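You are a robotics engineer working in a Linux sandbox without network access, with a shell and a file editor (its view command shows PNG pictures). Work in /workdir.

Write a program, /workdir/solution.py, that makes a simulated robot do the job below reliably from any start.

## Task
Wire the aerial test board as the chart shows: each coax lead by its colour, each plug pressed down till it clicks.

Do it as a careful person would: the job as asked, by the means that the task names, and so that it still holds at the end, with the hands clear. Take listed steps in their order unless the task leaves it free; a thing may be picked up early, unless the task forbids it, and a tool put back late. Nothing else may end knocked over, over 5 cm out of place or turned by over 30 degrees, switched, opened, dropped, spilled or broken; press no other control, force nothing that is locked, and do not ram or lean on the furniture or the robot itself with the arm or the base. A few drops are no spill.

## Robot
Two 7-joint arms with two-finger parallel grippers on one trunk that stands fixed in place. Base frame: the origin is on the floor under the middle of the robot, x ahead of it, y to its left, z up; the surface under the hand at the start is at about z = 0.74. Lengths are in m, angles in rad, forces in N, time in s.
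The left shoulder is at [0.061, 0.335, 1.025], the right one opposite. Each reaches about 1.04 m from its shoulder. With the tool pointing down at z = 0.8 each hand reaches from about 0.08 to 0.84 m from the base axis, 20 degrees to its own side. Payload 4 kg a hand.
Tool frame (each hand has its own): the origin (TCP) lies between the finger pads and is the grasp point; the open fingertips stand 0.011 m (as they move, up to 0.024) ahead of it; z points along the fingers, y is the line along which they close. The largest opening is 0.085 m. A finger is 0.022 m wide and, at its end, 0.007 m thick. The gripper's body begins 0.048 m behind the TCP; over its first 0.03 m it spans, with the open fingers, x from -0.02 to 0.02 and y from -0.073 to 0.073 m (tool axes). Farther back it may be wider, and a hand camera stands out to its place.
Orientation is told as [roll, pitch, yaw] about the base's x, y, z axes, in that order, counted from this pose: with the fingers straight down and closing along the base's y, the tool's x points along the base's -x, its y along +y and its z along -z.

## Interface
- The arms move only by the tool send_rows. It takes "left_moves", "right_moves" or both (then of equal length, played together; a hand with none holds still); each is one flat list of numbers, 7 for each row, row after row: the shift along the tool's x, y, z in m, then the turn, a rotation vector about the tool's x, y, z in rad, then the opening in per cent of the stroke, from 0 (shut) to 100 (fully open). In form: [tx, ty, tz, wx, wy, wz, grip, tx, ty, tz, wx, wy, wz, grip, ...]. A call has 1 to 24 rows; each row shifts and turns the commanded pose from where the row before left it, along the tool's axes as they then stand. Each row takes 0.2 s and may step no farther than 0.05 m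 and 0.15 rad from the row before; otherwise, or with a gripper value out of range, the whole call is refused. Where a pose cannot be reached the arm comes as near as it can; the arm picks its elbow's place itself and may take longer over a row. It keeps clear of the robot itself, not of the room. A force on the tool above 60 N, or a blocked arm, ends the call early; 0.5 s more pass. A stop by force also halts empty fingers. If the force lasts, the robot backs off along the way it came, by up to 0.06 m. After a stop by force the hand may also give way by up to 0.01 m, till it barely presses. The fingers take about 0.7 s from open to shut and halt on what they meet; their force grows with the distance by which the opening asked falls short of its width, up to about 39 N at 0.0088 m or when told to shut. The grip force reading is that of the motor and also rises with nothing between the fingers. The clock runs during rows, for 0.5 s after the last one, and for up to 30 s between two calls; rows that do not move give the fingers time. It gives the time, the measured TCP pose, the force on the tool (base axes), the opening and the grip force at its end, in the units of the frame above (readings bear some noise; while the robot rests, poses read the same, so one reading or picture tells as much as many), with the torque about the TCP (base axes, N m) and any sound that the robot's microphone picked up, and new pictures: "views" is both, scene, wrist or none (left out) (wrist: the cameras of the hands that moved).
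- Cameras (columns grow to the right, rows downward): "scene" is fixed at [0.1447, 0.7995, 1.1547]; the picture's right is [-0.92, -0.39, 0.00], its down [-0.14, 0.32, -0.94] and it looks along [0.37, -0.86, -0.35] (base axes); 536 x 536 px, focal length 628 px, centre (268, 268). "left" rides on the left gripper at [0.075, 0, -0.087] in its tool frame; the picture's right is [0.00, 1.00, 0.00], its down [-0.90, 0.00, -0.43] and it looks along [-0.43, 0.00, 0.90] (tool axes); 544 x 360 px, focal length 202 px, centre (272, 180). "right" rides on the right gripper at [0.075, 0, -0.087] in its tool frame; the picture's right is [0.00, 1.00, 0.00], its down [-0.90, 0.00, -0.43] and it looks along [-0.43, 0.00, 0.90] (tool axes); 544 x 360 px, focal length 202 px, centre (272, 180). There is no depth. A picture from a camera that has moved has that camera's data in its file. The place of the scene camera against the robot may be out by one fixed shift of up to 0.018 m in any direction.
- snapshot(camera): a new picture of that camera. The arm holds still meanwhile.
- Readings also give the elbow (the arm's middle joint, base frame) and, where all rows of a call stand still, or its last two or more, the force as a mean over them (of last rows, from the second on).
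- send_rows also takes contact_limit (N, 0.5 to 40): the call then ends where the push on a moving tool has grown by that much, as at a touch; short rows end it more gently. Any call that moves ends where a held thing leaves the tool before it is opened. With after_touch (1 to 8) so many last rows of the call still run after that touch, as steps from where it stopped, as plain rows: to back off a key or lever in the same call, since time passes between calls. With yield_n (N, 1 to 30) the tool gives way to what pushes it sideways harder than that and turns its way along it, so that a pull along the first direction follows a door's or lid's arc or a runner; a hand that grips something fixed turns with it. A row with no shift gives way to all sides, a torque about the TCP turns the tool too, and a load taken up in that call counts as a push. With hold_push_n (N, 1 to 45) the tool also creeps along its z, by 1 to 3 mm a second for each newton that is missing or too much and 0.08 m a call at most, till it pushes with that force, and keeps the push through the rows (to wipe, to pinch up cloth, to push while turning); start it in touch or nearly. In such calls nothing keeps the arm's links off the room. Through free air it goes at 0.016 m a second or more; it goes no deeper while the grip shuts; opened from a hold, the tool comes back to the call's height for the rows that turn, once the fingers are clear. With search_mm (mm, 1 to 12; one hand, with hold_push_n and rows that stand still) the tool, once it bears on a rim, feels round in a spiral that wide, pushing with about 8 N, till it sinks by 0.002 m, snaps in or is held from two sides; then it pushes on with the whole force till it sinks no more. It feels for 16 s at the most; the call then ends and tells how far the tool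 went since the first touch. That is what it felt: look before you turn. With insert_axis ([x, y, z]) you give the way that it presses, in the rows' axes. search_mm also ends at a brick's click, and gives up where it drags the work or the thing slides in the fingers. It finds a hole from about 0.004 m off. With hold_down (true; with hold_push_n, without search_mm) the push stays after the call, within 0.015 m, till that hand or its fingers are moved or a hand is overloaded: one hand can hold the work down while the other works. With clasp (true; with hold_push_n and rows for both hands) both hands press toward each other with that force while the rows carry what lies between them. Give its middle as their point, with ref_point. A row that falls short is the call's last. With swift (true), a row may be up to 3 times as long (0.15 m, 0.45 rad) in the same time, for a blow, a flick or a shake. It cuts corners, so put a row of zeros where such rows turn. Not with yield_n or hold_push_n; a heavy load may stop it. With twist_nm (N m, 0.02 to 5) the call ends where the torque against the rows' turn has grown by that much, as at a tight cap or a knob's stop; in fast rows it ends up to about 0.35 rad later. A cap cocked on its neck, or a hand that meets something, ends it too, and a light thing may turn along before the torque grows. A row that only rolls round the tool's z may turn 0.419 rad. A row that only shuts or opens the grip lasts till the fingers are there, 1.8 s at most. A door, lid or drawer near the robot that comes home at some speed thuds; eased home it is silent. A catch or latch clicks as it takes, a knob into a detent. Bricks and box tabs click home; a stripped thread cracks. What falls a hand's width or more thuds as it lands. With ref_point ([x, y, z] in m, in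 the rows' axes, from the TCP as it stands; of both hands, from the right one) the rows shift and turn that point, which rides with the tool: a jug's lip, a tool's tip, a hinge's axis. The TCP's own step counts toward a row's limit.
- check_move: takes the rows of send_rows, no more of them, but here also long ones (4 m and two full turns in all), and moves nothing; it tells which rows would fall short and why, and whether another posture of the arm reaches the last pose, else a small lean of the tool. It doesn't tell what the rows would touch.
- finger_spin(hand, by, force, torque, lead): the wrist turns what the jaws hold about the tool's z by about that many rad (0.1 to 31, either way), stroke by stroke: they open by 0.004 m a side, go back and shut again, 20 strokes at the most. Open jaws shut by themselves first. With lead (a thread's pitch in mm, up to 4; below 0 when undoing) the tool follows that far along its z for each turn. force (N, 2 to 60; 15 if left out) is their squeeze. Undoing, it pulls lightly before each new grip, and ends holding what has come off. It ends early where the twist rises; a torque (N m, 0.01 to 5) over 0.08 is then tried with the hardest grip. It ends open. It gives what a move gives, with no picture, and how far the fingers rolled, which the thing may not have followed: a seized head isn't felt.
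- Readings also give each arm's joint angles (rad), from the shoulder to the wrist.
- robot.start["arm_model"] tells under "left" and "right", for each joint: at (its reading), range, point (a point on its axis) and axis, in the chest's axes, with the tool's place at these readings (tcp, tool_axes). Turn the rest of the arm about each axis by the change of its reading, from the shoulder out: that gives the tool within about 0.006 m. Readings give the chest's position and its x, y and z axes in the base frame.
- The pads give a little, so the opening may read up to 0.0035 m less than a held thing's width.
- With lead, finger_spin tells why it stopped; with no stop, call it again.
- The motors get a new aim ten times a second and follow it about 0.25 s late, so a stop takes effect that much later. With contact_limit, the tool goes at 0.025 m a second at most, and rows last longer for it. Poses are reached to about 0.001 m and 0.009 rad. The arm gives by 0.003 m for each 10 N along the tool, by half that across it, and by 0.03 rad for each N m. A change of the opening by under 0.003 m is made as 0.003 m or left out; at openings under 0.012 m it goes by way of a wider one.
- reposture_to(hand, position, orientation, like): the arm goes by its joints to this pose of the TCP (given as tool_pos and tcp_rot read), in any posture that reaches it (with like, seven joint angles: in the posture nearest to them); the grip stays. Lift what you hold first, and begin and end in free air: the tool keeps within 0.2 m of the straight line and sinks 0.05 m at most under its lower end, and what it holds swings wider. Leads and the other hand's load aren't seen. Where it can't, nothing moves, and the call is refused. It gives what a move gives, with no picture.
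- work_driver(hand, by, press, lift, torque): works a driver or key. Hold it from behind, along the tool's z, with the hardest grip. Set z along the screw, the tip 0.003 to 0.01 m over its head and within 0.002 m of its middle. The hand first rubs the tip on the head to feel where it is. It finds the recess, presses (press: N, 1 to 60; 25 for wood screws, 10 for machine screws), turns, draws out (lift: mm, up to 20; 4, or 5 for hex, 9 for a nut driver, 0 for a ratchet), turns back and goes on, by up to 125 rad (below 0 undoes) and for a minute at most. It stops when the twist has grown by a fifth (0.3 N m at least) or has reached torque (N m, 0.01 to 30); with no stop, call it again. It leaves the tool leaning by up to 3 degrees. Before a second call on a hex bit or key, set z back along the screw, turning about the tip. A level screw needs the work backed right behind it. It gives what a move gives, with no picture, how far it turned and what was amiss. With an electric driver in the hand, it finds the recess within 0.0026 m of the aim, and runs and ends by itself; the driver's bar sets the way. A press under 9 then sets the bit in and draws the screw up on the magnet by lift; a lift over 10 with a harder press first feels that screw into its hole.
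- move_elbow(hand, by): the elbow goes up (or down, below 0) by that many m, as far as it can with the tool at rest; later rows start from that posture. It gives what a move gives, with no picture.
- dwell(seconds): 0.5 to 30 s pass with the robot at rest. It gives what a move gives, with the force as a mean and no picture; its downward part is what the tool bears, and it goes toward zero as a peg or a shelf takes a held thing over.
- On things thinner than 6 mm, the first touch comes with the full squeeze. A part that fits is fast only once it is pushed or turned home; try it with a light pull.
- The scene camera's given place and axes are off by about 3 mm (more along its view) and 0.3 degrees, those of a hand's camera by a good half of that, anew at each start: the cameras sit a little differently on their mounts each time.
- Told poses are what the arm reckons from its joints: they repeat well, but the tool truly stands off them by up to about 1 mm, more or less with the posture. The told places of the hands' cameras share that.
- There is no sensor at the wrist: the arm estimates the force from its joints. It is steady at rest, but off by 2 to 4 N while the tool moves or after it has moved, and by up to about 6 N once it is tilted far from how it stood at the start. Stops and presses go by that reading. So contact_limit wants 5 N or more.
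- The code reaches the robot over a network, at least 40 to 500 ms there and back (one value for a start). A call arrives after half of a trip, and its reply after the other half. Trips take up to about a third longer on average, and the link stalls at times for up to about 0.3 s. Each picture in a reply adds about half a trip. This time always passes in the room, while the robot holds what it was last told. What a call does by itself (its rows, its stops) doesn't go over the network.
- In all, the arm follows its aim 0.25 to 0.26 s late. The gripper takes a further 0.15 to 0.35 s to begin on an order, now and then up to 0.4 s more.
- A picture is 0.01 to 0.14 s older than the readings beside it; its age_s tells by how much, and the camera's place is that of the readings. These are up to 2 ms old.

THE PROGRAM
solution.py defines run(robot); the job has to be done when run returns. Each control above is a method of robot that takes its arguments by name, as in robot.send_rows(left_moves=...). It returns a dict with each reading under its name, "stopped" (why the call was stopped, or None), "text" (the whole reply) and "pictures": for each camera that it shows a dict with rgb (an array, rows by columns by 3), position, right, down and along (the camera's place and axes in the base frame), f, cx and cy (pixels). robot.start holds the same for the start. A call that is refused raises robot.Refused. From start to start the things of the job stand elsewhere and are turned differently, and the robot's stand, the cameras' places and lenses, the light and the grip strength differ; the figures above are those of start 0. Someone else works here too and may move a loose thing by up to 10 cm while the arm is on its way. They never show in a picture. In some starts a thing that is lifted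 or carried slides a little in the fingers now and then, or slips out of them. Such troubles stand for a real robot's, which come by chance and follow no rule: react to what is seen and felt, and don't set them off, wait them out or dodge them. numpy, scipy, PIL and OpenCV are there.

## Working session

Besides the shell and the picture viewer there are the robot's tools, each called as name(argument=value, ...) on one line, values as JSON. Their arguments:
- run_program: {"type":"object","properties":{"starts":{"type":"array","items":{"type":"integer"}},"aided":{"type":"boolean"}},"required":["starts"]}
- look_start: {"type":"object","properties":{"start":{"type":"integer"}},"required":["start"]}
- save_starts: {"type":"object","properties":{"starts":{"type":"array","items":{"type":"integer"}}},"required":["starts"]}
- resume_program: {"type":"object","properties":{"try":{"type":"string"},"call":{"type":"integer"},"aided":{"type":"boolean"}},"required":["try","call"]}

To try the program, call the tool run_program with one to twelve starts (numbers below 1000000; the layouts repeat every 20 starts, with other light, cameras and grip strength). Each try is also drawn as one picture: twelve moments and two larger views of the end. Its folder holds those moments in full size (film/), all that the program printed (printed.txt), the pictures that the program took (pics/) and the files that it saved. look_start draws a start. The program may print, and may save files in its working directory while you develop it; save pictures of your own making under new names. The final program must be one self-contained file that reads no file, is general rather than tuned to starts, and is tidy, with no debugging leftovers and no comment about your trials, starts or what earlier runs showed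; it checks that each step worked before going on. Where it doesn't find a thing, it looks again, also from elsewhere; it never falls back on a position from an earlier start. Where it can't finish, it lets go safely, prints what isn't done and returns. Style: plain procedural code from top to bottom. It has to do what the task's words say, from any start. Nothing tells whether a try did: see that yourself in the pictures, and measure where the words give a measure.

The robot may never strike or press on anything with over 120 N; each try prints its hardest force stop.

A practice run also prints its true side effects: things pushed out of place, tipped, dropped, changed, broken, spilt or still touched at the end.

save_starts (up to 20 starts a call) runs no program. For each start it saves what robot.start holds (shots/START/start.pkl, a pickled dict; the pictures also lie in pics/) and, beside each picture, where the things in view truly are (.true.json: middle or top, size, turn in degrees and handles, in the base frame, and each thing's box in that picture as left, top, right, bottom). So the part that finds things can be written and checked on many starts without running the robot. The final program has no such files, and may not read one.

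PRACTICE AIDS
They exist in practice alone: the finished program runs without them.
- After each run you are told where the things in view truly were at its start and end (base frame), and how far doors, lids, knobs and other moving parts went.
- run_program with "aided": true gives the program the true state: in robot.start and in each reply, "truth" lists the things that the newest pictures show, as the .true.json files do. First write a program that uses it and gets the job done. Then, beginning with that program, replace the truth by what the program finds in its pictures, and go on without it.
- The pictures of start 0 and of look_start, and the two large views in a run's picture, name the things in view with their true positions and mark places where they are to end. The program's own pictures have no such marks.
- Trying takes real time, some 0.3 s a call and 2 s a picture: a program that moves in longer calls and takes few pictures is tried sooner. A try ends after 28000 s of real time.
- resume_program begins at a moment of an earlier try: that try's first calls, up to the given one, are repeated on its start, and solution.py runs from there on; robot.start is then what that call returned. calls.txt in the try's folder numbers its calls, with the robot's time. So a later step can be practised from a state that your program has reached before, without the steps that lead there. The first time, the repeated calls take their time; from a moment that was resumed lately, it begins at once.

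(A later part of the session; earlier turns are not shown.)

```bash
cd /workdir && cat src/b_see.py
```

```text
# ---------------------------------------------------------------- pictures

def ramp(value, low, high):
    """0 at low, 1 at high, and level beyond both."""
    return np.clip((value - low) / (high - low), 0, 1)


def develop(picture, cast):
    """A hand's picture, white-balanced on the greys near a colour cast, as hue, saturation and brightness."""
    rgb = picture["rgb"].astype(np.float32) / 255
    height, width = rgb.shape[:2]
    clear = np.ones((height, width), np.uint8)
    outline = np.array(FINGER_OUTLINE, np.int32)
    cv2.fillPoly(clear, [outline], 0)
    cv2.fillPoly(clear, [outline * [-1, 1] + [width, 0]], 0)
    lit = rgb[(rgb.max(2) > 0.2) & (rgb.max(2) < 0.9) & (clear > 0)]
    tints, cast = lit / lit.mean(1, keepdims=True), np.float32(cast)
    for reach in (0.13, 0.08, 0.06):
        grey = np.linalg.norm(tints - cast, axis=1) < reach
        if grey.sum() > 2000:
            cast = np.median(tints[grey], 0)
    rgb = np.where(rgb > 0.98, (rgb / cast).max(2, keepdims=True), rgb / cast)
    hue, saturation, brightness = cv2.split(cv2.cvtColor(cv2.GaussianBlur(rgb, (0, 0), 0.5), cv2.COLOR_RGB2HSV))
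    hue -= (hue < 75) * 14.5 * (brightness - 0.65)  # the camera makes bright warm colours yellower
    axes = np.stack([picture["right"], picture["down"], picture["along"]], 1)
    return SimpleNamespace(hue=hue, saturation=saturation, brightness=brightness, grey=rgb.mean(2),
                           clear=clear.astype(np.float32), eye=np.array(picture["position"]), axes=axes,
                           f=picture["f"], centre=np.array([picture["cx"], picture["cy"]]) - 0.5)


def remounted(view, mount):
    """The view with its camera shifted and turned by the six numbers of a mounting error."""
    place = {"eye": view.eye + view.axes @ mount[:3], "axes": view.axes @ Rotation.from_rotvec(mount[3:]).as_matrix()}
    return SimpleNamespace(**{**vars(view), **place})


def project(view, points):
    local = (points - view.eye) @ view.axes
    return view.centre + view.f * local[..., :2] / np.maximum(local[..., 2:], 1e-3)


def rays(view, pixels):
    flat = (pixels - view.centre) / view.f
    return unit(np.concatenate([flat, np.ones_like(flat[..., :1])], -1) @ view.axes.T)


def off_rays(view, ways, point):
    """How far a point lies from each of the rays."""
    return np.linalg.norm(np.cross(ways, point - view.eye), axis=1)


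def at_height(view, pixels, height):
    """Where the pixels' rays come down to a height."""
    way = rays(view, pixels)
    return view.eye + way * (height - view.eye[2]) / np.minimum(way[..., 2:], -1e-3)


def sample(image, view, points):
    """The image's values where the points appear in it, and zero outside."""
    column, row = np.moveaxis(np.rint(np.clip(project(view, points), -1, 1e4)).astype(int), -1, 0)
    return np.pad(image, 1)[np.minimum(row, image.shape[0]) + 1, np.minimum(column, image.shape[1]) + 1]


def colour_cast(picture):
    """The tint in which a camera shows the grey bench, from a picture that looks down on it."""
    view = develop(picture, TABLE_TINT)
    points = np.mgrid[-0.12:0.3:0.005, -0.55:0.55:0.005, TABLE:1].reshape(3, -1).T + WORK_MIDDLE
    rgb = np.stack([sample(layer * view.clear, view, points) for layer in np.moveaxis(picture["rgb"], -1, 0)], -1)
    lit = rgb[(rgb.max(1) > 50) & (rgb.max(1) < 230)]
    return np.median(lit / lit.mean(1, keepdims=True), 0) if len(lit) > 500 else TABLE_TINT


def lead_mask(view, colour):
    """How surely each pixel has a lead's colour, from 0 to 1.  A glare inside that colour counts as it."""
    low, high = HUES[colour]
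    hue = (view.hue - (low + high) / 2 + 180) % 360 - 180
    strength = view.saturation * (1 + ramp(view.brightness, 0.85, 0.95))
    mask = ramp((high - low) / 2 - np.abs(hue), -1.5, 1.5) * ramp(strength, 0.15, 0.4)
    mask *= ramp(view.brightness, 0.05, 0.1)
    bridged = cv2.morphologyEx(mask, cv2.MORPH_CLOSE, np.ones((13, 13), np.uint8))
    return np.where((view.brightness > 0.97) & (view.saturation < 0.2), bridged, mask)


def surface_masks(view):
    """The pixels that may belong to each of the surfaces that the board and the chart are known by."""
    warm = (view.hue > 15) & (view.hue < 46)
    return {"orange": warm & (view.saturation > 0.6),
            "wood": warm & (view.saturation > 0.22) & (view.saturation < 0.7),
            "azure": (view.hue > 190) & (view.hue < 220) & (view.saturation > 0.3),
            "plain": view.saturation < 0.25}


def patch_points(patch, step):
    """A grid over a patch given as (colour, from, to, from, to, ...)."""
    first, second = (np.linspace(low, high, 2 + int((high - low) / step)) for low, high in (patch[1:3], patch[3:5]))
    return [grid.ravel() for grid in np.meshgrid(first, second)]


def match_stand(views, pattern, middle, reach):
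    """The stand (x, y, yaw) within reach of the middle at which a pattern of (colour, points)
    agrees best with the views, and that agreement, 1 at the most."""
    masks = [surface_masks(view) for view in views]
    weights = [1 if colour in ("orange", "azure") else 0.4 for colour, _ in pattern]
    best, steps = np.array(middle, float), np.array([0.012, 0.012, 0.09])
    for counts in (np.array(reach) // steps, (6, 6, 6), (6, 6, 6)):
        xs, ys, yaws = (at + step * np.arange(-count, count + 1) for at, step, count in zip(best, steps, counts))
        shifts = np.stack([grid.ravel() for grid in np.meshgrid(xs, ys, [0.0])], -1)
        scores = np.zeros((len(yaws), len(shifts)))
        for row, yaw in zip(scores, yaws):
            for (colour, points), weight in zip(pattern, weights):
                where = to_base((0, 0, yaw), points) + shifts[:, None]
                seen = sum(sample(view.clear, view, where).mean(1) for view in views)
                agree = sum(sample(view.clear * mask[colour], view, where).mean(1) for view, mask in zip(views, masks))
                agree += 0.4 * (0.5 - seen).clip(0)  # what is out of view speaks neither for nor against
                row += np.log(agree / np.maximum(seen, 0.5) + 0.05) * weight
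        row, column = np.unravel_index(scores.argmax(), scores.shape)
        best, steps = np.array([*shifts[column, :2], yaws[row]]), steps / 3
    return best, np.exp(scores.max() / sum(weights)) - 0.05


def match_board(views):
    pattern = []
    for patch in BOARD_PATCHES:
        u, v = patch_points(patch, 0.025)
        pattern.append((patch[0], np.stack([u, v, np.full_like(u, patch[5])], -1)))
    return match_stand(views, pattern, WORK_MIDDLE, WORK_REACH)


def match_chart(views, middle, reach):
    pattern = [(patch[0], on_sheet(*patch_points(patch, 0.02))) for patch in CHART_PATCHES]
    return match_stand(views, pattern, middle, reach)


def socket_pixel(view, top):
    """Where the dark disc in a bright ring that tops a socket appears, near the given point; or None."""
    step, half, slack = 0.00025, 26, 32
    line = np.arange(-half - slack, half + slack + 1) * step
    grid = top + np.stack(np.meshgrid(line, line, [0.0]), -1)[:, :, 0]
    if sample(view.clear, view, grid[slack:-slack, slack:-slack]).min() == 0:
        return None
    pixels = project(view, grid).astype(np.float32)
    radius = np.hypot(*np.meshgrid(line[slack:-slack], line[slack:-slack])).astype(np.float32)
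    patch = cv2.remap(view.grey, pixels[..., 0], pixels[..., 1], cv2.INTER_CUBIC)
    fit = np.nan_to_num(cv2.matchTemplate(patch, ramp(radius, 0.0042, 0.0052), cv2.TM_CCOEFF_NORMED,
                                          mask=np.float32(radius < 0.0062)), posinf=0)
    row, column = np.unravel_index(fit.argmax(), fit.shape)
    return pixels[row + half, column + half] if fit.max() > 0.8 else None


def fit_board(board, views):
    """Refine the board's stand and both cameras' mounting errors on the sockets in (hand, view) pairs.

    Returns the stand, the errors and how many sightings of each hand agree with them."""
    guess = np.r_[board, np.zeros(12)]
    for _ in range(2):
        sightings = []
        for hand, view in views:
            first = 3 + 6 * HANDS.index(hand)
            for place in SOCKETS.values():
                pixel = socket_pixel(remounted(view, guess[first:first + 6]), to_base(guess[:3], place))
                if pixel is not None:
                    sightings.append((first, view, place, pixel))

        def misses(x):
            gaps = [project(remounted(view, x[first:first + 6]), to_base(x[:3], place)) - pixel
                    for first, view, place, pixel in sightings]
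            return np.concatenate(gaps + [0.4 * x[3:] / np.tile([0.002] * 3 + [0.003] * 3, 2)])

        guess = least_squares(misses, guess, loss="cauchy", f_scale=0.7, x_scale=0.001).x
    close = np.hypot(*misses(guess)[:-12].reshape(-1, 2).T) < 1.2
    counts = [sum(ok and seen[0] == first for ok, seen in zip(close, sightings)) for first in (3, 9)]
    return guess[:3], dict(zip(HANDS, guess[3:].reshape(2, 6))), dict(zip(HANDS, counts))


def read_wiring(view, chart):
    """The two sockets that the chart marks in each colour, or None where it is not plain to read."""
    names, colours = list(SOCKETS), list(HUES) * 2
    u, v, _ = np.array(list(SOCKETS.values())).T
    dots = np.stack([0.094 + 0.83 * u, 1.08 * v], -1)
    disc = 0.003 * np.array([(0, 0)] + [heading(eighth * np.pi / 4)[:2] for eighth in range(8)])
    masks = [lead_mask(view, colour) * view.clear for colour in colours]
    best, wiring = 0.6, None
    slips = np.linspace(-0.008, 0.008, 9)
    for slip in np.stack(np.meshgrid(slips, slips, [0, -0.03, 0.03]), -1).reshape(-1, 3):
        points = to_base(chart + slip, on_sheet(*np.moveaxis(dots[:, None] + disc, -1, 0)))
        shares = np.array([sample(mask, view, points).mean(1) for mask in masks])
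        rows, columns = linear_sum_assignment(-shares)
        if shares[rows, columns].min() > best:
            best = shares[rows, columns].min()
            wiring = {colour: sorted(names[columns[row]] for row in rows if colours[row] == colour) for colour in HUES}
    return wiring


def plug_cover(middle, axis, eye, ways, blur, swell):
    """How far the coloured part of a plug, blurred and swollen by so much, covers each ray from the eye: 0 to 1."""
    offset = middle - eye
    cos = ways @ axis
    sin = np.sqrt(np.maximum(1 - cos ** 2, 1e-4))
    beside = np.abs(np.cross(ways, axis) @ offset) / sin
    back = PLUG_MIDDLE - ((ways @ offset) * cos - offset @ axis) / sin ** 2
    start, end, radius = np.array(PLUG_PARTS).T[..., None]
    bulge = np.abs(cos) * np.sqrt(np.maximum(radius ** 2 - beside ** 2, 0))
    outside = np.maximum(beside - radius, np.maximum(start - back, back - end) * sin - bulge)
    outside = np.maximum(outside[1:].min(0), np.where(cos < 0, -outside[0], -1))
    return 0.5 - 0.5 * np.tanh((outside - swell) / blur)


def plug_axis(yaw, dip):
    return np.cos(dip) * heading(yaw) - np.sin(dip) * UP


def resting_height(dip):
    """The height of a plug's middle when it touches the table."""
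    return TABLE + max((PLUG_MIDDLE - end) * np.sin(dip) + radius * abs(np.cos(dip))
                       for *ends, radius in PLUG_PARTS[:2] for end in ends)


def plug_window(view, mask, middle):
    """The rays near a plug's middle that the fingers leave clear, the mask's values there and a pixel's size."""
    size = np.linalg.norm(middle - view.eye) / view.f
    span = np.arange(-int(0.045 / size), int(0.045 / size) + 1)
    pixels = np.stack(np.meshgrid(span, span), -1).reshape(-1, 2) + np.rint(project(view, middle)).astype(int)
    pixels = pixels[np.all((pixels >= 0) & (pixels < mask.shape[::-1]), 1)]
    ways = rays(view, pixels)
    keep = (off_rays(view, ways, middle) < 0.03) & (view.clear[pixels[:, 1], pixels[:, 0]] > 0)
    return ways[keep], mask[pixels[keep, 1], pixels[keep, 0]], size


def overlap(cover, near, mask):
    """The share that a plug's cover and the mask near it have in common."""
    return (cover * mask).sum() / (np.maximum(cover, mask * np.minimum(1, 2 * near)).sum() + 1e-6)


def plug_shift(view, colour, middle, axis):
    """How far toward its tip a plug stands from where it is expected, and its score there.

    The shoulder makes half of the score, since it catches the light when the barrel is in the shade."""
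    ways, mask, size = plug_window(view, lead_mask(view, colour), middle)
    across, best = unit(np.cross(axis, middle - view.eye)), middle

    def score(place):
        cover, near = (plug_cover(place, axis, view.eye, ways, blur, 0.2 * size) for blur in (0.55 * size, 0.004))
        layers, shoulder = np.array([cover, near, mask]), off_rays(view, ways, place - SHOULDER * axis) < 0.0085
        return (overlap(*layers) + overlap(*layers[:, shoulder])) / 2

    for shifts, asides in ((np.linspace(-0.014, 0.014, 15), np.linspace(-0.004, 0.004, 5)),
                           (np.linspace(-0.002, 0.002, 9), np.linspace(-0.001, 0.001, 3))):
        best = max([best + shift * axis + aside * across for shift, aside in product(shifts, asides)], key=score)
    return (best - middle) @ axis, score(best)


def fit_plug(views, masks, middle, starts):
    """Fit a plug to the masks near a point, trying each (yaw, dip) in starts.  Returns it, or None.

    The plug has a middle, an axis that points to its tip, and a score: its overlap with the masks."""
    windows = [(view.eye, *plug_window(view, mask, middle)) for view, mask in zip(views, masks)]
    if min(len(window[1]) for window in windows) < 50:
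        return None

    def covers(x, blur):
        return [plug_cover(x[:3], plug_axis(*x[3:5]), eye, ways, max(blur, 0.55 * size), swell * size)
                for (eye, ways, _, size), swell in zip(windows, x[5:])]

    def misses(x, blur):
        sunk = max(0, resting_height(x[4]) - x[2])
        return np.concatenate([cover - window[2] for cover, window in zip(covers(x, blur), windows)]
                              + [[sunk * 10000], (x[5:] - 0.2) * (30 if blur else 3)])

    scale = [0.001] * 3 + [0.05] * 2 + [0.5] * len(views)
    rough = [least_squares(misses, np.r_[middle, start, [0.2] * len(views)], args=(0.002,), x_scale=scale, max_nfev=12)
             for start in starts]
    fine = [least_squares(misses, fit.x, args=(0,), x_scale=scale, max_nfev=15)
            for fit in sorted(rough, key=lambda fit: fit.cost)[:2]]
    x = min(fine, key=lambda fit: (np.abs(fit.x[5:]).max() > MOST_SWELL, fit.cost)).x
    score = min(map(overlap, covers(x, 0), covers(x, 0.004), [window[2] for window in windows]))
    ends = x[:3] + np.outer([0.026, 0, -0.026], plug_axis(*x[3:5]))
    if min(sample(view.clear, view, ends).min() for view in views) == 0 or np.abs(x[5:]).max() > MOST_SWELL:
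        return None
    if x[2] < TABLE + PLUG_RADIUS + 0.0015 and abs(x[4]) < 0.12:
        x[2], x[4] = TABLE + PLUG_RADIUS, 0
    return SimpleNamespace(middle=x[:3], axis=plug_axis(*x[3:5]), score=score, socket=None)


def over_board(job, view, pixels):
    """Which of the pixels show the board or lie in front of it."""
    over = np.zeros(len(pixels), bool)
    for u0, u1, v0, v1, top in BOXES.values():
        for height in (0, top / 2, top):
            u, v, _ = from_base(job.board, at_height(view, pixels, TABLE + height)).T
            over |= (u > u0 - 0.003) & (u < u1 + 0.003) & (v > v0 - 0.003) & (v < v1 + 0.003)
    return over


def bench_mask(job, view, colour):
    """The lead's mask without the chart, the pale colours of board and floor, and what lies beyond the bench."""
    mask = lead_mask(view, colour) * view.clear
    pixels = np.stack([columns, rows], -1)
    u, v, _ = from_base(job.board, at_height(view, pixels, TABLE + 0.02)).T
    away = (u < FRONT_EDGE - 0.08) | (u > BACK_WALL) | (v < RIGHT_WALL) | (v > LEFT_EDGE)
    if colour in ("yellow", "blue"):
        away |= (over_board(job, view, pixels) | (u < FRONT_EDGE + 0.02)) & (view.saturation[rows, columns] < 0.45)
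    for height in TABLE + np.array([0.03, 0.07, 0.11, 0.16, 0.22]):
        x, y, z = from_base(job.chart, at_height(view, pixels, height)).T
        away |= (x > z * np.tan(CHART_LEAN)) & (np.abs(y) < CHART_HALF_WIDTH - 0.015) & (view.eye[2] > height)
    mask[rows[away], columns[away]] = 0
    return mask


def thickness(mask):
    """Each pixel's distance from the edge of the mask, with glints filled in."""
    solid = cv2.morphologyEx(np.uint8(mask > 0.5), cv2.MORPH_CLOSE, np.ones((2, 2), np.uint8))
    return cv2.distanceTransform(solid, cv2.DIST_L2, 5)


def find_plugs(job, views, colour):
    """The loose plugs of a colour that both views show, the clearest first."""
    masks = [bench_mask(job, view, colour) for view in views]
    depths = [thickness(mask) for mask in masks]
    rows, columns = np.nonzero(depths[0] >= 2)
    pixels = np.stack([columns, rows], -1)
    points = np.vstack([at_height(views[0], pixels, TABLE + height) for height in np.arange(PLUG_RADIUS, 0.1, 0.004)])
    radii = np.array([sample(depth, view, points) * ((points - view.eye) @ view.axes[:, 2]) / view.f
                      for view, depth in zip(views, depths)])
    likely = (radii.min(0) > 0.005) & (radii.max(0) < 0.0115)
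    standing = [seated_middle(job, name) for name in job.seated & set(job.wiring[colour])]
    for middle in standing:
        likely &= np.linalg.norm(points - middle, axis=1) > 0.02
    points, merit = points[likely], (radii.min(0) - 0.03 * points[:, 2])[likely]
    plugs = []
    for _ in range(8):
        if len(points) == 0:
            break
        near = np.linalg.norm(points - points[merit.argmax()], axis=1) < 0.016
        level = near & (np.abs(points[:, 2] - points[merit.argmax(), 2]) < 0.001)
        middle = points[level].mean(0)
        yaw = bearing(np.linalg.svd(points[level] - middle, full_matrices=False)[2][0])
        starts = [(yaw + quarter * np.pi / 2, 0) for quarter in range(4)] + [(yaw, 0.8), (yaw + np.pi, 0.8)]
        plug = fit_plug(views, masks, middle, starts)
        if (plug and plug.score > 0.6 and all(np.linalg.norm(plug.middle - other.middle) > 0.012 for other in plugs)
                and all(np.linalg.norm(plug.middle - other) > 0.035 for other in standing)):
            plugs.append(plug)
            near |= off_rays(views[0], unit(points - views[0].eye), plug.middle) < 0.012
        points, merit = points[~near], merit[~near]
    plugs.sort(key=lambda plug: -plug.score)
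    return [plug for plug in plugs[:2 - len(standing)] if plug.score > plugs[0].score - 0.1]


def table_clutter(job, view, colour):
    """Points of a lead that lie on the table, as rows of x, y and the lead's thickness there."""
    depth = thickness(bench_mask(job, view, colour))
    rows, columns = np.nonzero(depth)
    pixels = np.stack([columns, rows], -1)
    points = at_height(view, pixels, TABLE + 0.005)
    widest = cv2.dilate(depth, np.ones((9, 9), np.uint8))[rows, columns]
    points[:, 2] = 2 * widest * ((points - view.eye) @ view.axes[:, 2]) / view.f
    return points[~over_board(job, view, pixels)]
```

```bash
cd /workdir && cat src/c_arm.py
```

```text
# ---------------------------------------------------------------- the arms and the room around them

def other_hand(hand):
    return "left" if hand == "right" else "right"


def arm_model(start, hand):
    """An arm as three links that stand in line when all its joints read zero."""
    model = start["arm_model"][hand]
    points = np.vstack([model["point"], model["tcp"]]) + start["chest position"]
    axes = unit(np.vstack([model["axis"], model["tool_axes"]]))
    for joint in reversed(range(7)):
        undo = turned(axes[joint], -model["at"][joint])
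        points[joint + 1:] = points[joint] + (points[joint + 1:] - points[joint]) @ undo.T
        axes[joint + 1:] = axes[joint + 1:] @ undo.T
    upper, fore, last = np.diff(points[1::2, 2])
    return SimpleNamespace(shoulder=np.r_[points[0, :2], points[1, 2]], upper=upper, fore=fore, last=last,
                           signs=np.rint(axes[:7, 1] + axes[:7, 2]), limits=np.array(model["range"]),
                           tool=Rotation.from_matrix(axes[7:].T).as_matrix())


def arm_places(arm, postures):
    """Elbows, wrists, tool positions and tool axes for an array of postures."""
    angles = postures * arm.signs
    upper = Rotation.from_euler("ZYZ", angles[:, :3]).as_matrix()
    fore = upper @ turned(LEFT, angles[:, 3])
    axes = fore @ Rotation.from_euler("ZYZ", angles[:, 4:]).as_matrix() @ arm.tool
    elbows = arm.shoulder + arm.upper * upper[..., 2]
    wrists = elbows + arm.fore * fore[..., 2]
    return elbows, wrists, wrists + arm.last * axes[..., 2], axes


def ball_joint_angles(turns):
    """Both sets of angles about z, y and z that make up each of the rotation matrices."""
    angles = np.stack([np.arctan2(turns[:, 1, 2], turns[:, 0, 2]), np.arccos(np.clip(turns[:, 2, 2], -1, 1)),
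                       np.arctan2(turns[:, 2, 1], -turns[:, 2, 0])], 1)
    return angles, angles * [1, -1, 1] + [np.pi, 0, np.pi]


def arm_postures(arm, pose):
    """Postures that give a pose, whatever the joint limits, with the elbow at steps round its circle."""
    span = pose[0] - arm.last * pose[1][:, 2] - arm.shoulder
    cos = (span @ span - arm.upper ** 2 - arm.fore ** 2) / (2 * arm.upper * arm.fore)
    bend = np.arccos(np.clip(cos, -1, 1))
    lead = np.arctan2(arm.fore * np.sin(bend), arm.upper + arm.fore * np.cos(bend))
    along = unit(span)
    outward = turned(along, np.linspace(-1.9, 1.9, 39)) @ unit(UP - along * along[2])
    x, z = np.sin(lead) * along - np.cos(lead) * outward, np.cos(lead) * along + np.sin(lead) * outward
    upper = np.stack([x, np.cross(z, x), z], -1)
    wrist = (upper @ turned(LEFT, bend)).transpose(0, 2, 1) @ pose[1] @ arm.tool.T
    return wrap(arm.signs * np.vstack([np.c_[first, np.full(len(first), bend), last]
                                       for first in ball_joint_angles(upper) for last in ball_joint_angles(wrist)]))


def finger_balls(gap):
    """The pads at an opening, as balls in the tool frame."""
    return np.array([(end * x, side * (gap / 2 + radius), z, radius) for end in (1, -1) for side in (1, -1)
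                     for x, z, radius in ((0.0075, 0.0203, 0.0035), (0.006, 0.011, 0.005), (0.004, -0.002, 0.0075))])


def carried(balls, positions, axes):
    """Balls of the tool frame in the base frame, for one pose or an array of them."""
    centres = positions[..., None, :] + balls[:, :3] @ np.swapaxes(axes, -1, -2)
    return np.concatenate([centres, np.broadcast_to(balls[:, 3:], centres[..., :1].shape)], -1)


def hand_balls(stances, gap=None):
    """The hand at each of the stances, with its pads if their gap is given."""
    balls = HAND_BALLS if gap is None else np.vstack([HAND_BALLS, finger_balls(gap)])
    return np.array([carried(balls, *pose_of(stance)) for stance in stances])


def link_balls(arm, postures):
    """The upper arm and the forearm, for an array of postures."""
    elbows, wrists = arm_places(arm, postures)[:2]
    centres = np.concatenate([np.linspace(elbows, arm.shoulder, 5, axis=1)[:, :2],
                              np.linspace(elbows, wrists, 5, axis=1)[:, 1:4]], 1)
    return np.concatenate([centres, np.full(centres[..., :1].shape, 0.06)], -1)


def arm_balls(arm, postures):
    """The whole arm with its open hand, for an array of postures."""
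    hand = np.vstack([HAND_BALLS, finger_balls(STROKE), [(0, side * 0.055, -0.03, 0.02) for side in (1, -1)]])
    return np.concatenate([link_balls(arm, postures), carried(hand, *arm_places(arm, postures)[2:])], 1)


def ball_gaps(balls, others):
    """For each ball, the distance to the nearest of the others."""
    gaps = (cdist(balls[..., :3].reshape(-1, 3), others[:, :3]) - others[:, 3]).min(1, initial=1.0)
    return gaps.reshape(balls.shape[:-1]) - balls[..., 3]


def clearance(job, hand, balls):
    """For each set of balls, the least distance from anything solid; the other arm is at its rest."""
    u, v, z = np.moveaxis(from_base(job.board, balls[..., :3]), -1, 0)
    gaps = [z, BACK_WALL - u, v - RIGHT_WALL, np.maximum(LEFT_EDGE - v, z - 0.3)]
    for u0, u1, v0, v1, top in BOXES.values():
        gaps.append(np.sqrt((u - u.clip(u0, u1)) ** 2 + (v - v.clip(v0, v1)) ** 2 + (z - top).clip(0) ** 2))
    x, y, _ = np.moveaxis(from_base(job.chart, balls[..., :3]), -1, 0)
    gaps.append(np.max([z * np.sin(CHART_LEAN) - x * np.cos(CHART_LEAN), np.abs(y) - CHART_HALF_WIDTH,
                        z - CHART_LENGTH * np.cos(CHART_LEAN)], 0))
    standing = [(*(socket_top(job, name) + height * UP), PLUG_RADIUS)
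                for name in job.seated for height in (0.006, 0.02, 0.034)]
    others = np.vstack([TRUNK_BALLS, job.idle[other_hand(hand)]] + standing)
    return np.minimum(np.min(gaps, 0) - balls[..., 3], ball_gaps(balls, others)).min(-1)


def arch(first, last, height, spread):
    """Balls along the arch that a cord stands in between two points, wider where its place is less sure."""
    angle = np.linspace(0, np.pi, 15)[:, None]
    centres = first + (last - first) * (1 - np.cos(angle)) / 2 + height * np.sin(angle) * UP
    return np.c_[centres, 0.003 + spread * np.sin(angle)]


def wired_ends(job):
    """For each lead with both plugs in, the two points at which the cord leaves them."""
    return [[socket_top(job, name) + 0.04 * UP for name in ends]
            for ends in job.wiring.values() if job.seated.issuperset(ends)]


def cord_clearance(job, balls, loose=False):
    """For each set of balls, the least distance from the cords of wired leads and, if asked, of half-wired ones."""
    arches = [np.zeros((0, 4))] + [arch(*ends, 0.105, 0.017) for ends in wired_ends(job)]
    for colour, ends in job.wiring.items():
        if loose and len(job.seated.intersection(ends)) == 1 and job.hints[colour]:
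            anchor = socket_top(job, *job.seated.intersection(ends))
            arches.append(arch(anchor + 0.04 * UP, job.hints[colour][0] + 0.03 * UP, 0.11, 0.03))
    return ball_gaps(balls, np.vstack(arches)).min(-1)


def crossing_cost(job, track):
    """What it costs to take a plug along a track that passes through the arch of a wired lead."""
    chords = np.vstack([np.zeros((0, 3))] + [np.linspace(*ends, 15) for ends in wired_ends(job)])
    return 6 * ramp(distance_to(track, chords), 0.035, 0.01)


def free_postures(job, hand, stance):
    """The postures for a stance that keep off the joint limits and the room, and what each costs."""
    arm = job.arms[hand]
    postures = arm_postures(arm, pose_of(stance))
    slack = np.minimum(postures - arm.limits[:, 0], arm.limits[:, 1] - postures).min(1)
    postures, slack = postures[slack > 0.1], slack[slack > 0.1]
    if len(postures) == 0:
        return postures, slack
    gaps = clearance(job, hand, link_balls(arm, postures))
    straight = ramp(np.abs(postures[:, [1, 5]]), 0.35, 0).sum(1)
    costs = ramp(slack, 0.45, 0.1) ** 2 + ramp(gaps, 0.12, 0.03) ** 2 + straight ** 2
    return postures[gaps > 0.03], costs[gaps > 0.03]


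def route_postures(job, hand, stances, unbroken):
    """The cheapest run of postures through the stances, with no leap in it; or None.

    If unbroken, the arm is at the first stance already; else it has yet to travel there."""
    layers, parents = [joints(job, hand)[None]], []
    totals = np.zeros(1)
    for stance in stances:
        postures, costs = free_postures(job, hand, stance)
        if len(postures) == 0:
            return None
        leaps = cdist(postures, layers[-1], "chebyshev")
        if parents or unbroken:
            sums = totals + cdist(postures, layers[-1], "sqeuclidean") * 4 + np.where(leaps > 0.6, np.inf, 0)
        else:
            sums = totals + 2 * leaps ** 2
        totals = sums.min(1) + 0.3 * costs
        if np.isinf(totals.min()):
            return None
        layers.append(postures)
        parents.append(sums.argmin(1))
    index, run = totals.argmin(), []
    for postures, parent in zip(layers[::-1], parents[::-1]):
        run.append(postures[index])
        index = parent[index]
    return np.array(run[::-1])


# ---------------------------------------------------------------- moving

def joints(job, hand):
    return np.array(job.reply[hand + "_joint angles"])


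def measured_pose(job, hand):
    return np.array(job.reply[hand + "_tool_pos"]), tool_axes(*job.reply[hand + "_tcp_rot"])


def listen(job, reply):
    """Count the clicks of plugs that go home and the pops of plugs that come out."""
    sounds = " ".join(line for line in reply["text"].splitlines() if line.startswith("heard"))
    job.clicks += sounds.count("snap")
    job.pops += sounds.count("pop")


def take_note(job, hand, reply, aim):
    """Keep a call's reply and the pose that the hand is now commanded to.  Returns whether it got to its aim."""
    job.reply = reply
    listen(job, reply)
    arrived = aim is not None and not reply["stopped"] and np.linalg.norm(measured_pose(job, hand)[0] - aim[0]) < 0.012
    job.aims[hand] = aim if arrived else measured_pose(job, hand)
    return arrived


def send(job, hand, rows, gap, aim, **options):
    """Send rows of shifts and turns, with the fingers asked to a gap.  Returns whether the hand got to its aim."""
    moves = [float(value) for row in rows for value in (*row, np.clip(100 * gap / STROKE, 0, 100))]
    try:
        reply = job.robot.send_rows(**{hand + "_moves": moves}, **options)
    except job.robot.Refused as refusal:
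        raise RuntimeError(f"a move of the {hand} hand was refused: {refusal}") from refusal
    return take_note(job, hand, reply, aim)


def move(job, hand, stance, gap, still=0, step=0.025, **options):
    """Go a short, straight way, then stand for some rows.  Returns whether the hand got there."""
    (position, axes), aim = job.aims[hand], pose_of(stance)
    shift, spin = aim[0] - position, turn_between(axes, aim[1])
    count = 1 + int(max(np.linalg.norm(shift) / step, np.linalg.norm(spin) / 0.12))
    rows = []
    for _ in range(count):
        rows.append(np.r_[axes.T @ shift, spin] / count)
        axes = axes @ Rotation.from_rotvec(spin / count).as_matrix()
    rows += [np.zeros(6)] * still
    for first in range(0, len(rows), 24):
        arrived = send(job, hand, rows[first:first + 24], gap, aim, **options)
        if job.reply["stopped"]:
            break
    return arrived


def set_fingers(job, hand, gap, rows=3):
    """Ask the fingers to a gap and give them some rows of time.  Returns the gap that they reach."""
    send(job, hand, np.zeros((rows, 6)), gap, job.aims[hand])
    return job.reply[hand + "_finger_gap"]


def swing(job, hand, pose, posture):
    """Go to a pose by the joints.  Returns whether the robot found a way there."""
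    try:
        reply = job.robot.reposture_to(hand=hand, position=pose[0].tolist(),
                                       orientation=tool_angles(pose[1]).tolist(), like=posture.tolist())
    except job.robot.Refused:
        return False
    take_note(job, hand, reply, pose)
    if reply["stopped"]:
        raise RuntimeError(f"the {hand} arm was stopped: {reply['stopped']}")
    return True


def joint_line(start, end, step):
    return np.linspace(start, end, 2 + int(np.abs(end - start).max() / step))


def way_flaws(job, hand, way):
    """How much nearer than it should an empty hand comes to solid things, and to cords, on a way by the joints."""
    arm = job.arms[hand]
    line = np.vstack([joint_line(first, last, 0.05) for first, last in zip(way, way[1:])])
    balls, (elbows, _, positions, _) = arm_balls(arm, line), arm_places(arm, line)
    own = np.linalg.norm(np.linspace(arm.shoulder, elbows, 5) - positions, axis=2).min(0) - 0.15
    own = np.minimum(own, CEILING - positions[:, 2])
    from_ends = cdist(positions, positions[[0, -1]])
    return [max(0, (np.minimum(0.035, (gaps[[0, -1]] - 0.005 + 0.1 * from_ends).min(1)) - gaps).max())
            for gaps in (np.minimum(clearance(job, hand, balls), own), cord_clearance(job, balls, True))]


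def free_way(job, hand, posture, attempt):
    """Postures that lead an empty hand to the given one, round what is in the way.  Each attempt takes another way."""
    arm, start, dice = job.arms[hand], joints(job, hand), np.random.default_rng(attempt)
    ways = [np.array([start, posture])] * (attempt < 2)
    for spread in np.linspace(0.1 + 0.1 * attempt, 0.9, 500):
        way = np.linspace(start, posture, dice.integers(3, 5))
        way[1:-1] += dice.normal(0, spread, 7) + dice.normal(0, spread / 2, way[1:-1].shape)
        way[1:-1] = way[1:-1].clip(arm.limits[:, 0] + 0.15, arm.limits[:, 1] - 0.15)
        ways.append(way)
    best, least = None, np.inf
    for way in sorted(ways, key=lambda way: np.abs(np.diff(way, axis=0)).max(1).sum() + 0.3 * len(way)):
        solid, cords = way_flaws(job, hand, way)
        if solid < 0.01 and 3 * solid + cords < least:
            best, least = way, 3 * solid + cords
        if least == 0:
            break
    return best


def travel(job, hand, stance, posture):
    """Take an empty hand to a stance.  If the robot refuses a swing, try shorter ones and other ways."""
    for attempt in range(5):
        way = free_way(job, hand, posture, attempt)
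        if way is not None:
            step = 0.5 if attempt else 1.1
            stops = np.vstack([joint_line(first, last, step)[1:] for first, last in zip(way, way[1:])])
            poses = list(zip(*arm_places(job.arms[hand], stops)[2:]))[:-1] + [pose_of(stance)]
            if all(swing(job, hand, pose, stop) for pose, stop in zip(poses, stops)):
                return
    raise RuntimeError(f"the {hand} arm has no free way")


def go_to(job, hand, stance):
    """Take an empty hand to a stance, in a good posture near the present one."""
    postures, costs = free_postures(job, hand, stance)
    if len(postures) == 0:
        raise RuntimeError(f"the {hand} arm does not reach")
    leaps = np.abs(postures - joints(job, hand))
    travel(job, hand, stance, postures[(leaps.max(1) + 0.2 * leaps.sum(1) + 1.5 * costs).argmin()])


def follow(job, hand, corners):
    """Carry the hand from the first corner, where it is, along the others, in as few swings as keep near them.

    Where there is no swing, the hand goes on in rows."""
    arm, stances = job.arms[hand], route(corners)
    postures = route_postures(job, hand, stances, True)
    marks = np.array([(0, 0, 0.02, 0), (0.08, 0, -0.1, 0), (0, 0.07, -0.07, 0)])
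    track = np.array([carried(marks, *pose_of(stance)).ravel() for stance in route(corners, 0.006)])

    def keeps_near(posture):
        places = arm_places(arm, joint_line(joints(job, hand), posture, 0.05))[2:]
        strays = cdist(carried(marks, *places).reshape(len(places[0]), -1), track).min(1)
        return strays.max() < 0.035 and np.abs(posture - joints(job, hand)).max() < 1.2

    while len(stances) > 1:
        far = 1
        while far < len(stances) - 1 and postures is not None and keeps_near(postures[far + 1]):
            far += 1
        if postures is not None and swing(job, hand, pose_of(stances[far]), postures[far]):
            stances, postures = stances[far:], postures[far:]
        elif far > 1 and swing(job, hand, pose_of(stances[1]), postures[1]):
            stances, postures = stances[1:], postures[1:]
        elif move(job, hand, stances[1], 0):
            stances = stances[1:]
            postures = route_postures(job, hand, stances, True)
        else:
            raise RuntimeError(f"the {hand} arm cannot follow the way")


def rest(job, hand):
    """Bring a hand up to its own side, out of the other's way."""
    if np.linalg.norm(measured_pose(job, hand)[0] - REST[hand][:3]) > 0.01:
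        go_to(job, hand, REST[hand])
    job.idle[hand] = arm_balls(job.arms[hand], joints(job, hand)[None])[0]


def snapshot(job, hand):
    reply = job.robot.snapshot(camera=hand)
    listen(job, reply)
    return remounted(develop(reply["pictures"][hand], job.casts[hand]), job.mounts[hand])


def look(job, hand, eye, pitch=0.0, yaw=0.0):
    """A view from this place of the camera, or from above it where the hand has no room there."""
    rest(job, other_hand(hand))
    for rise in (0, 0.03, 0.06, 0.1, 0.15):
        stance = np.r_[eye + rise * UP - tool_axes(0, pitch, yaw) @ CAMERA, pitch, yaw]
        balls = hand_balls([stance], STROKE)[0]
        if clearance(job, hand, balls) > 0.03 and cord_clearance(job, balls, True) > 0.03:
            break
    else:
        raise RuntimeError(f"the {hand} hand has no room to look")
    go_to(job, hand, stance)
    return snapshot(job, hand)
```

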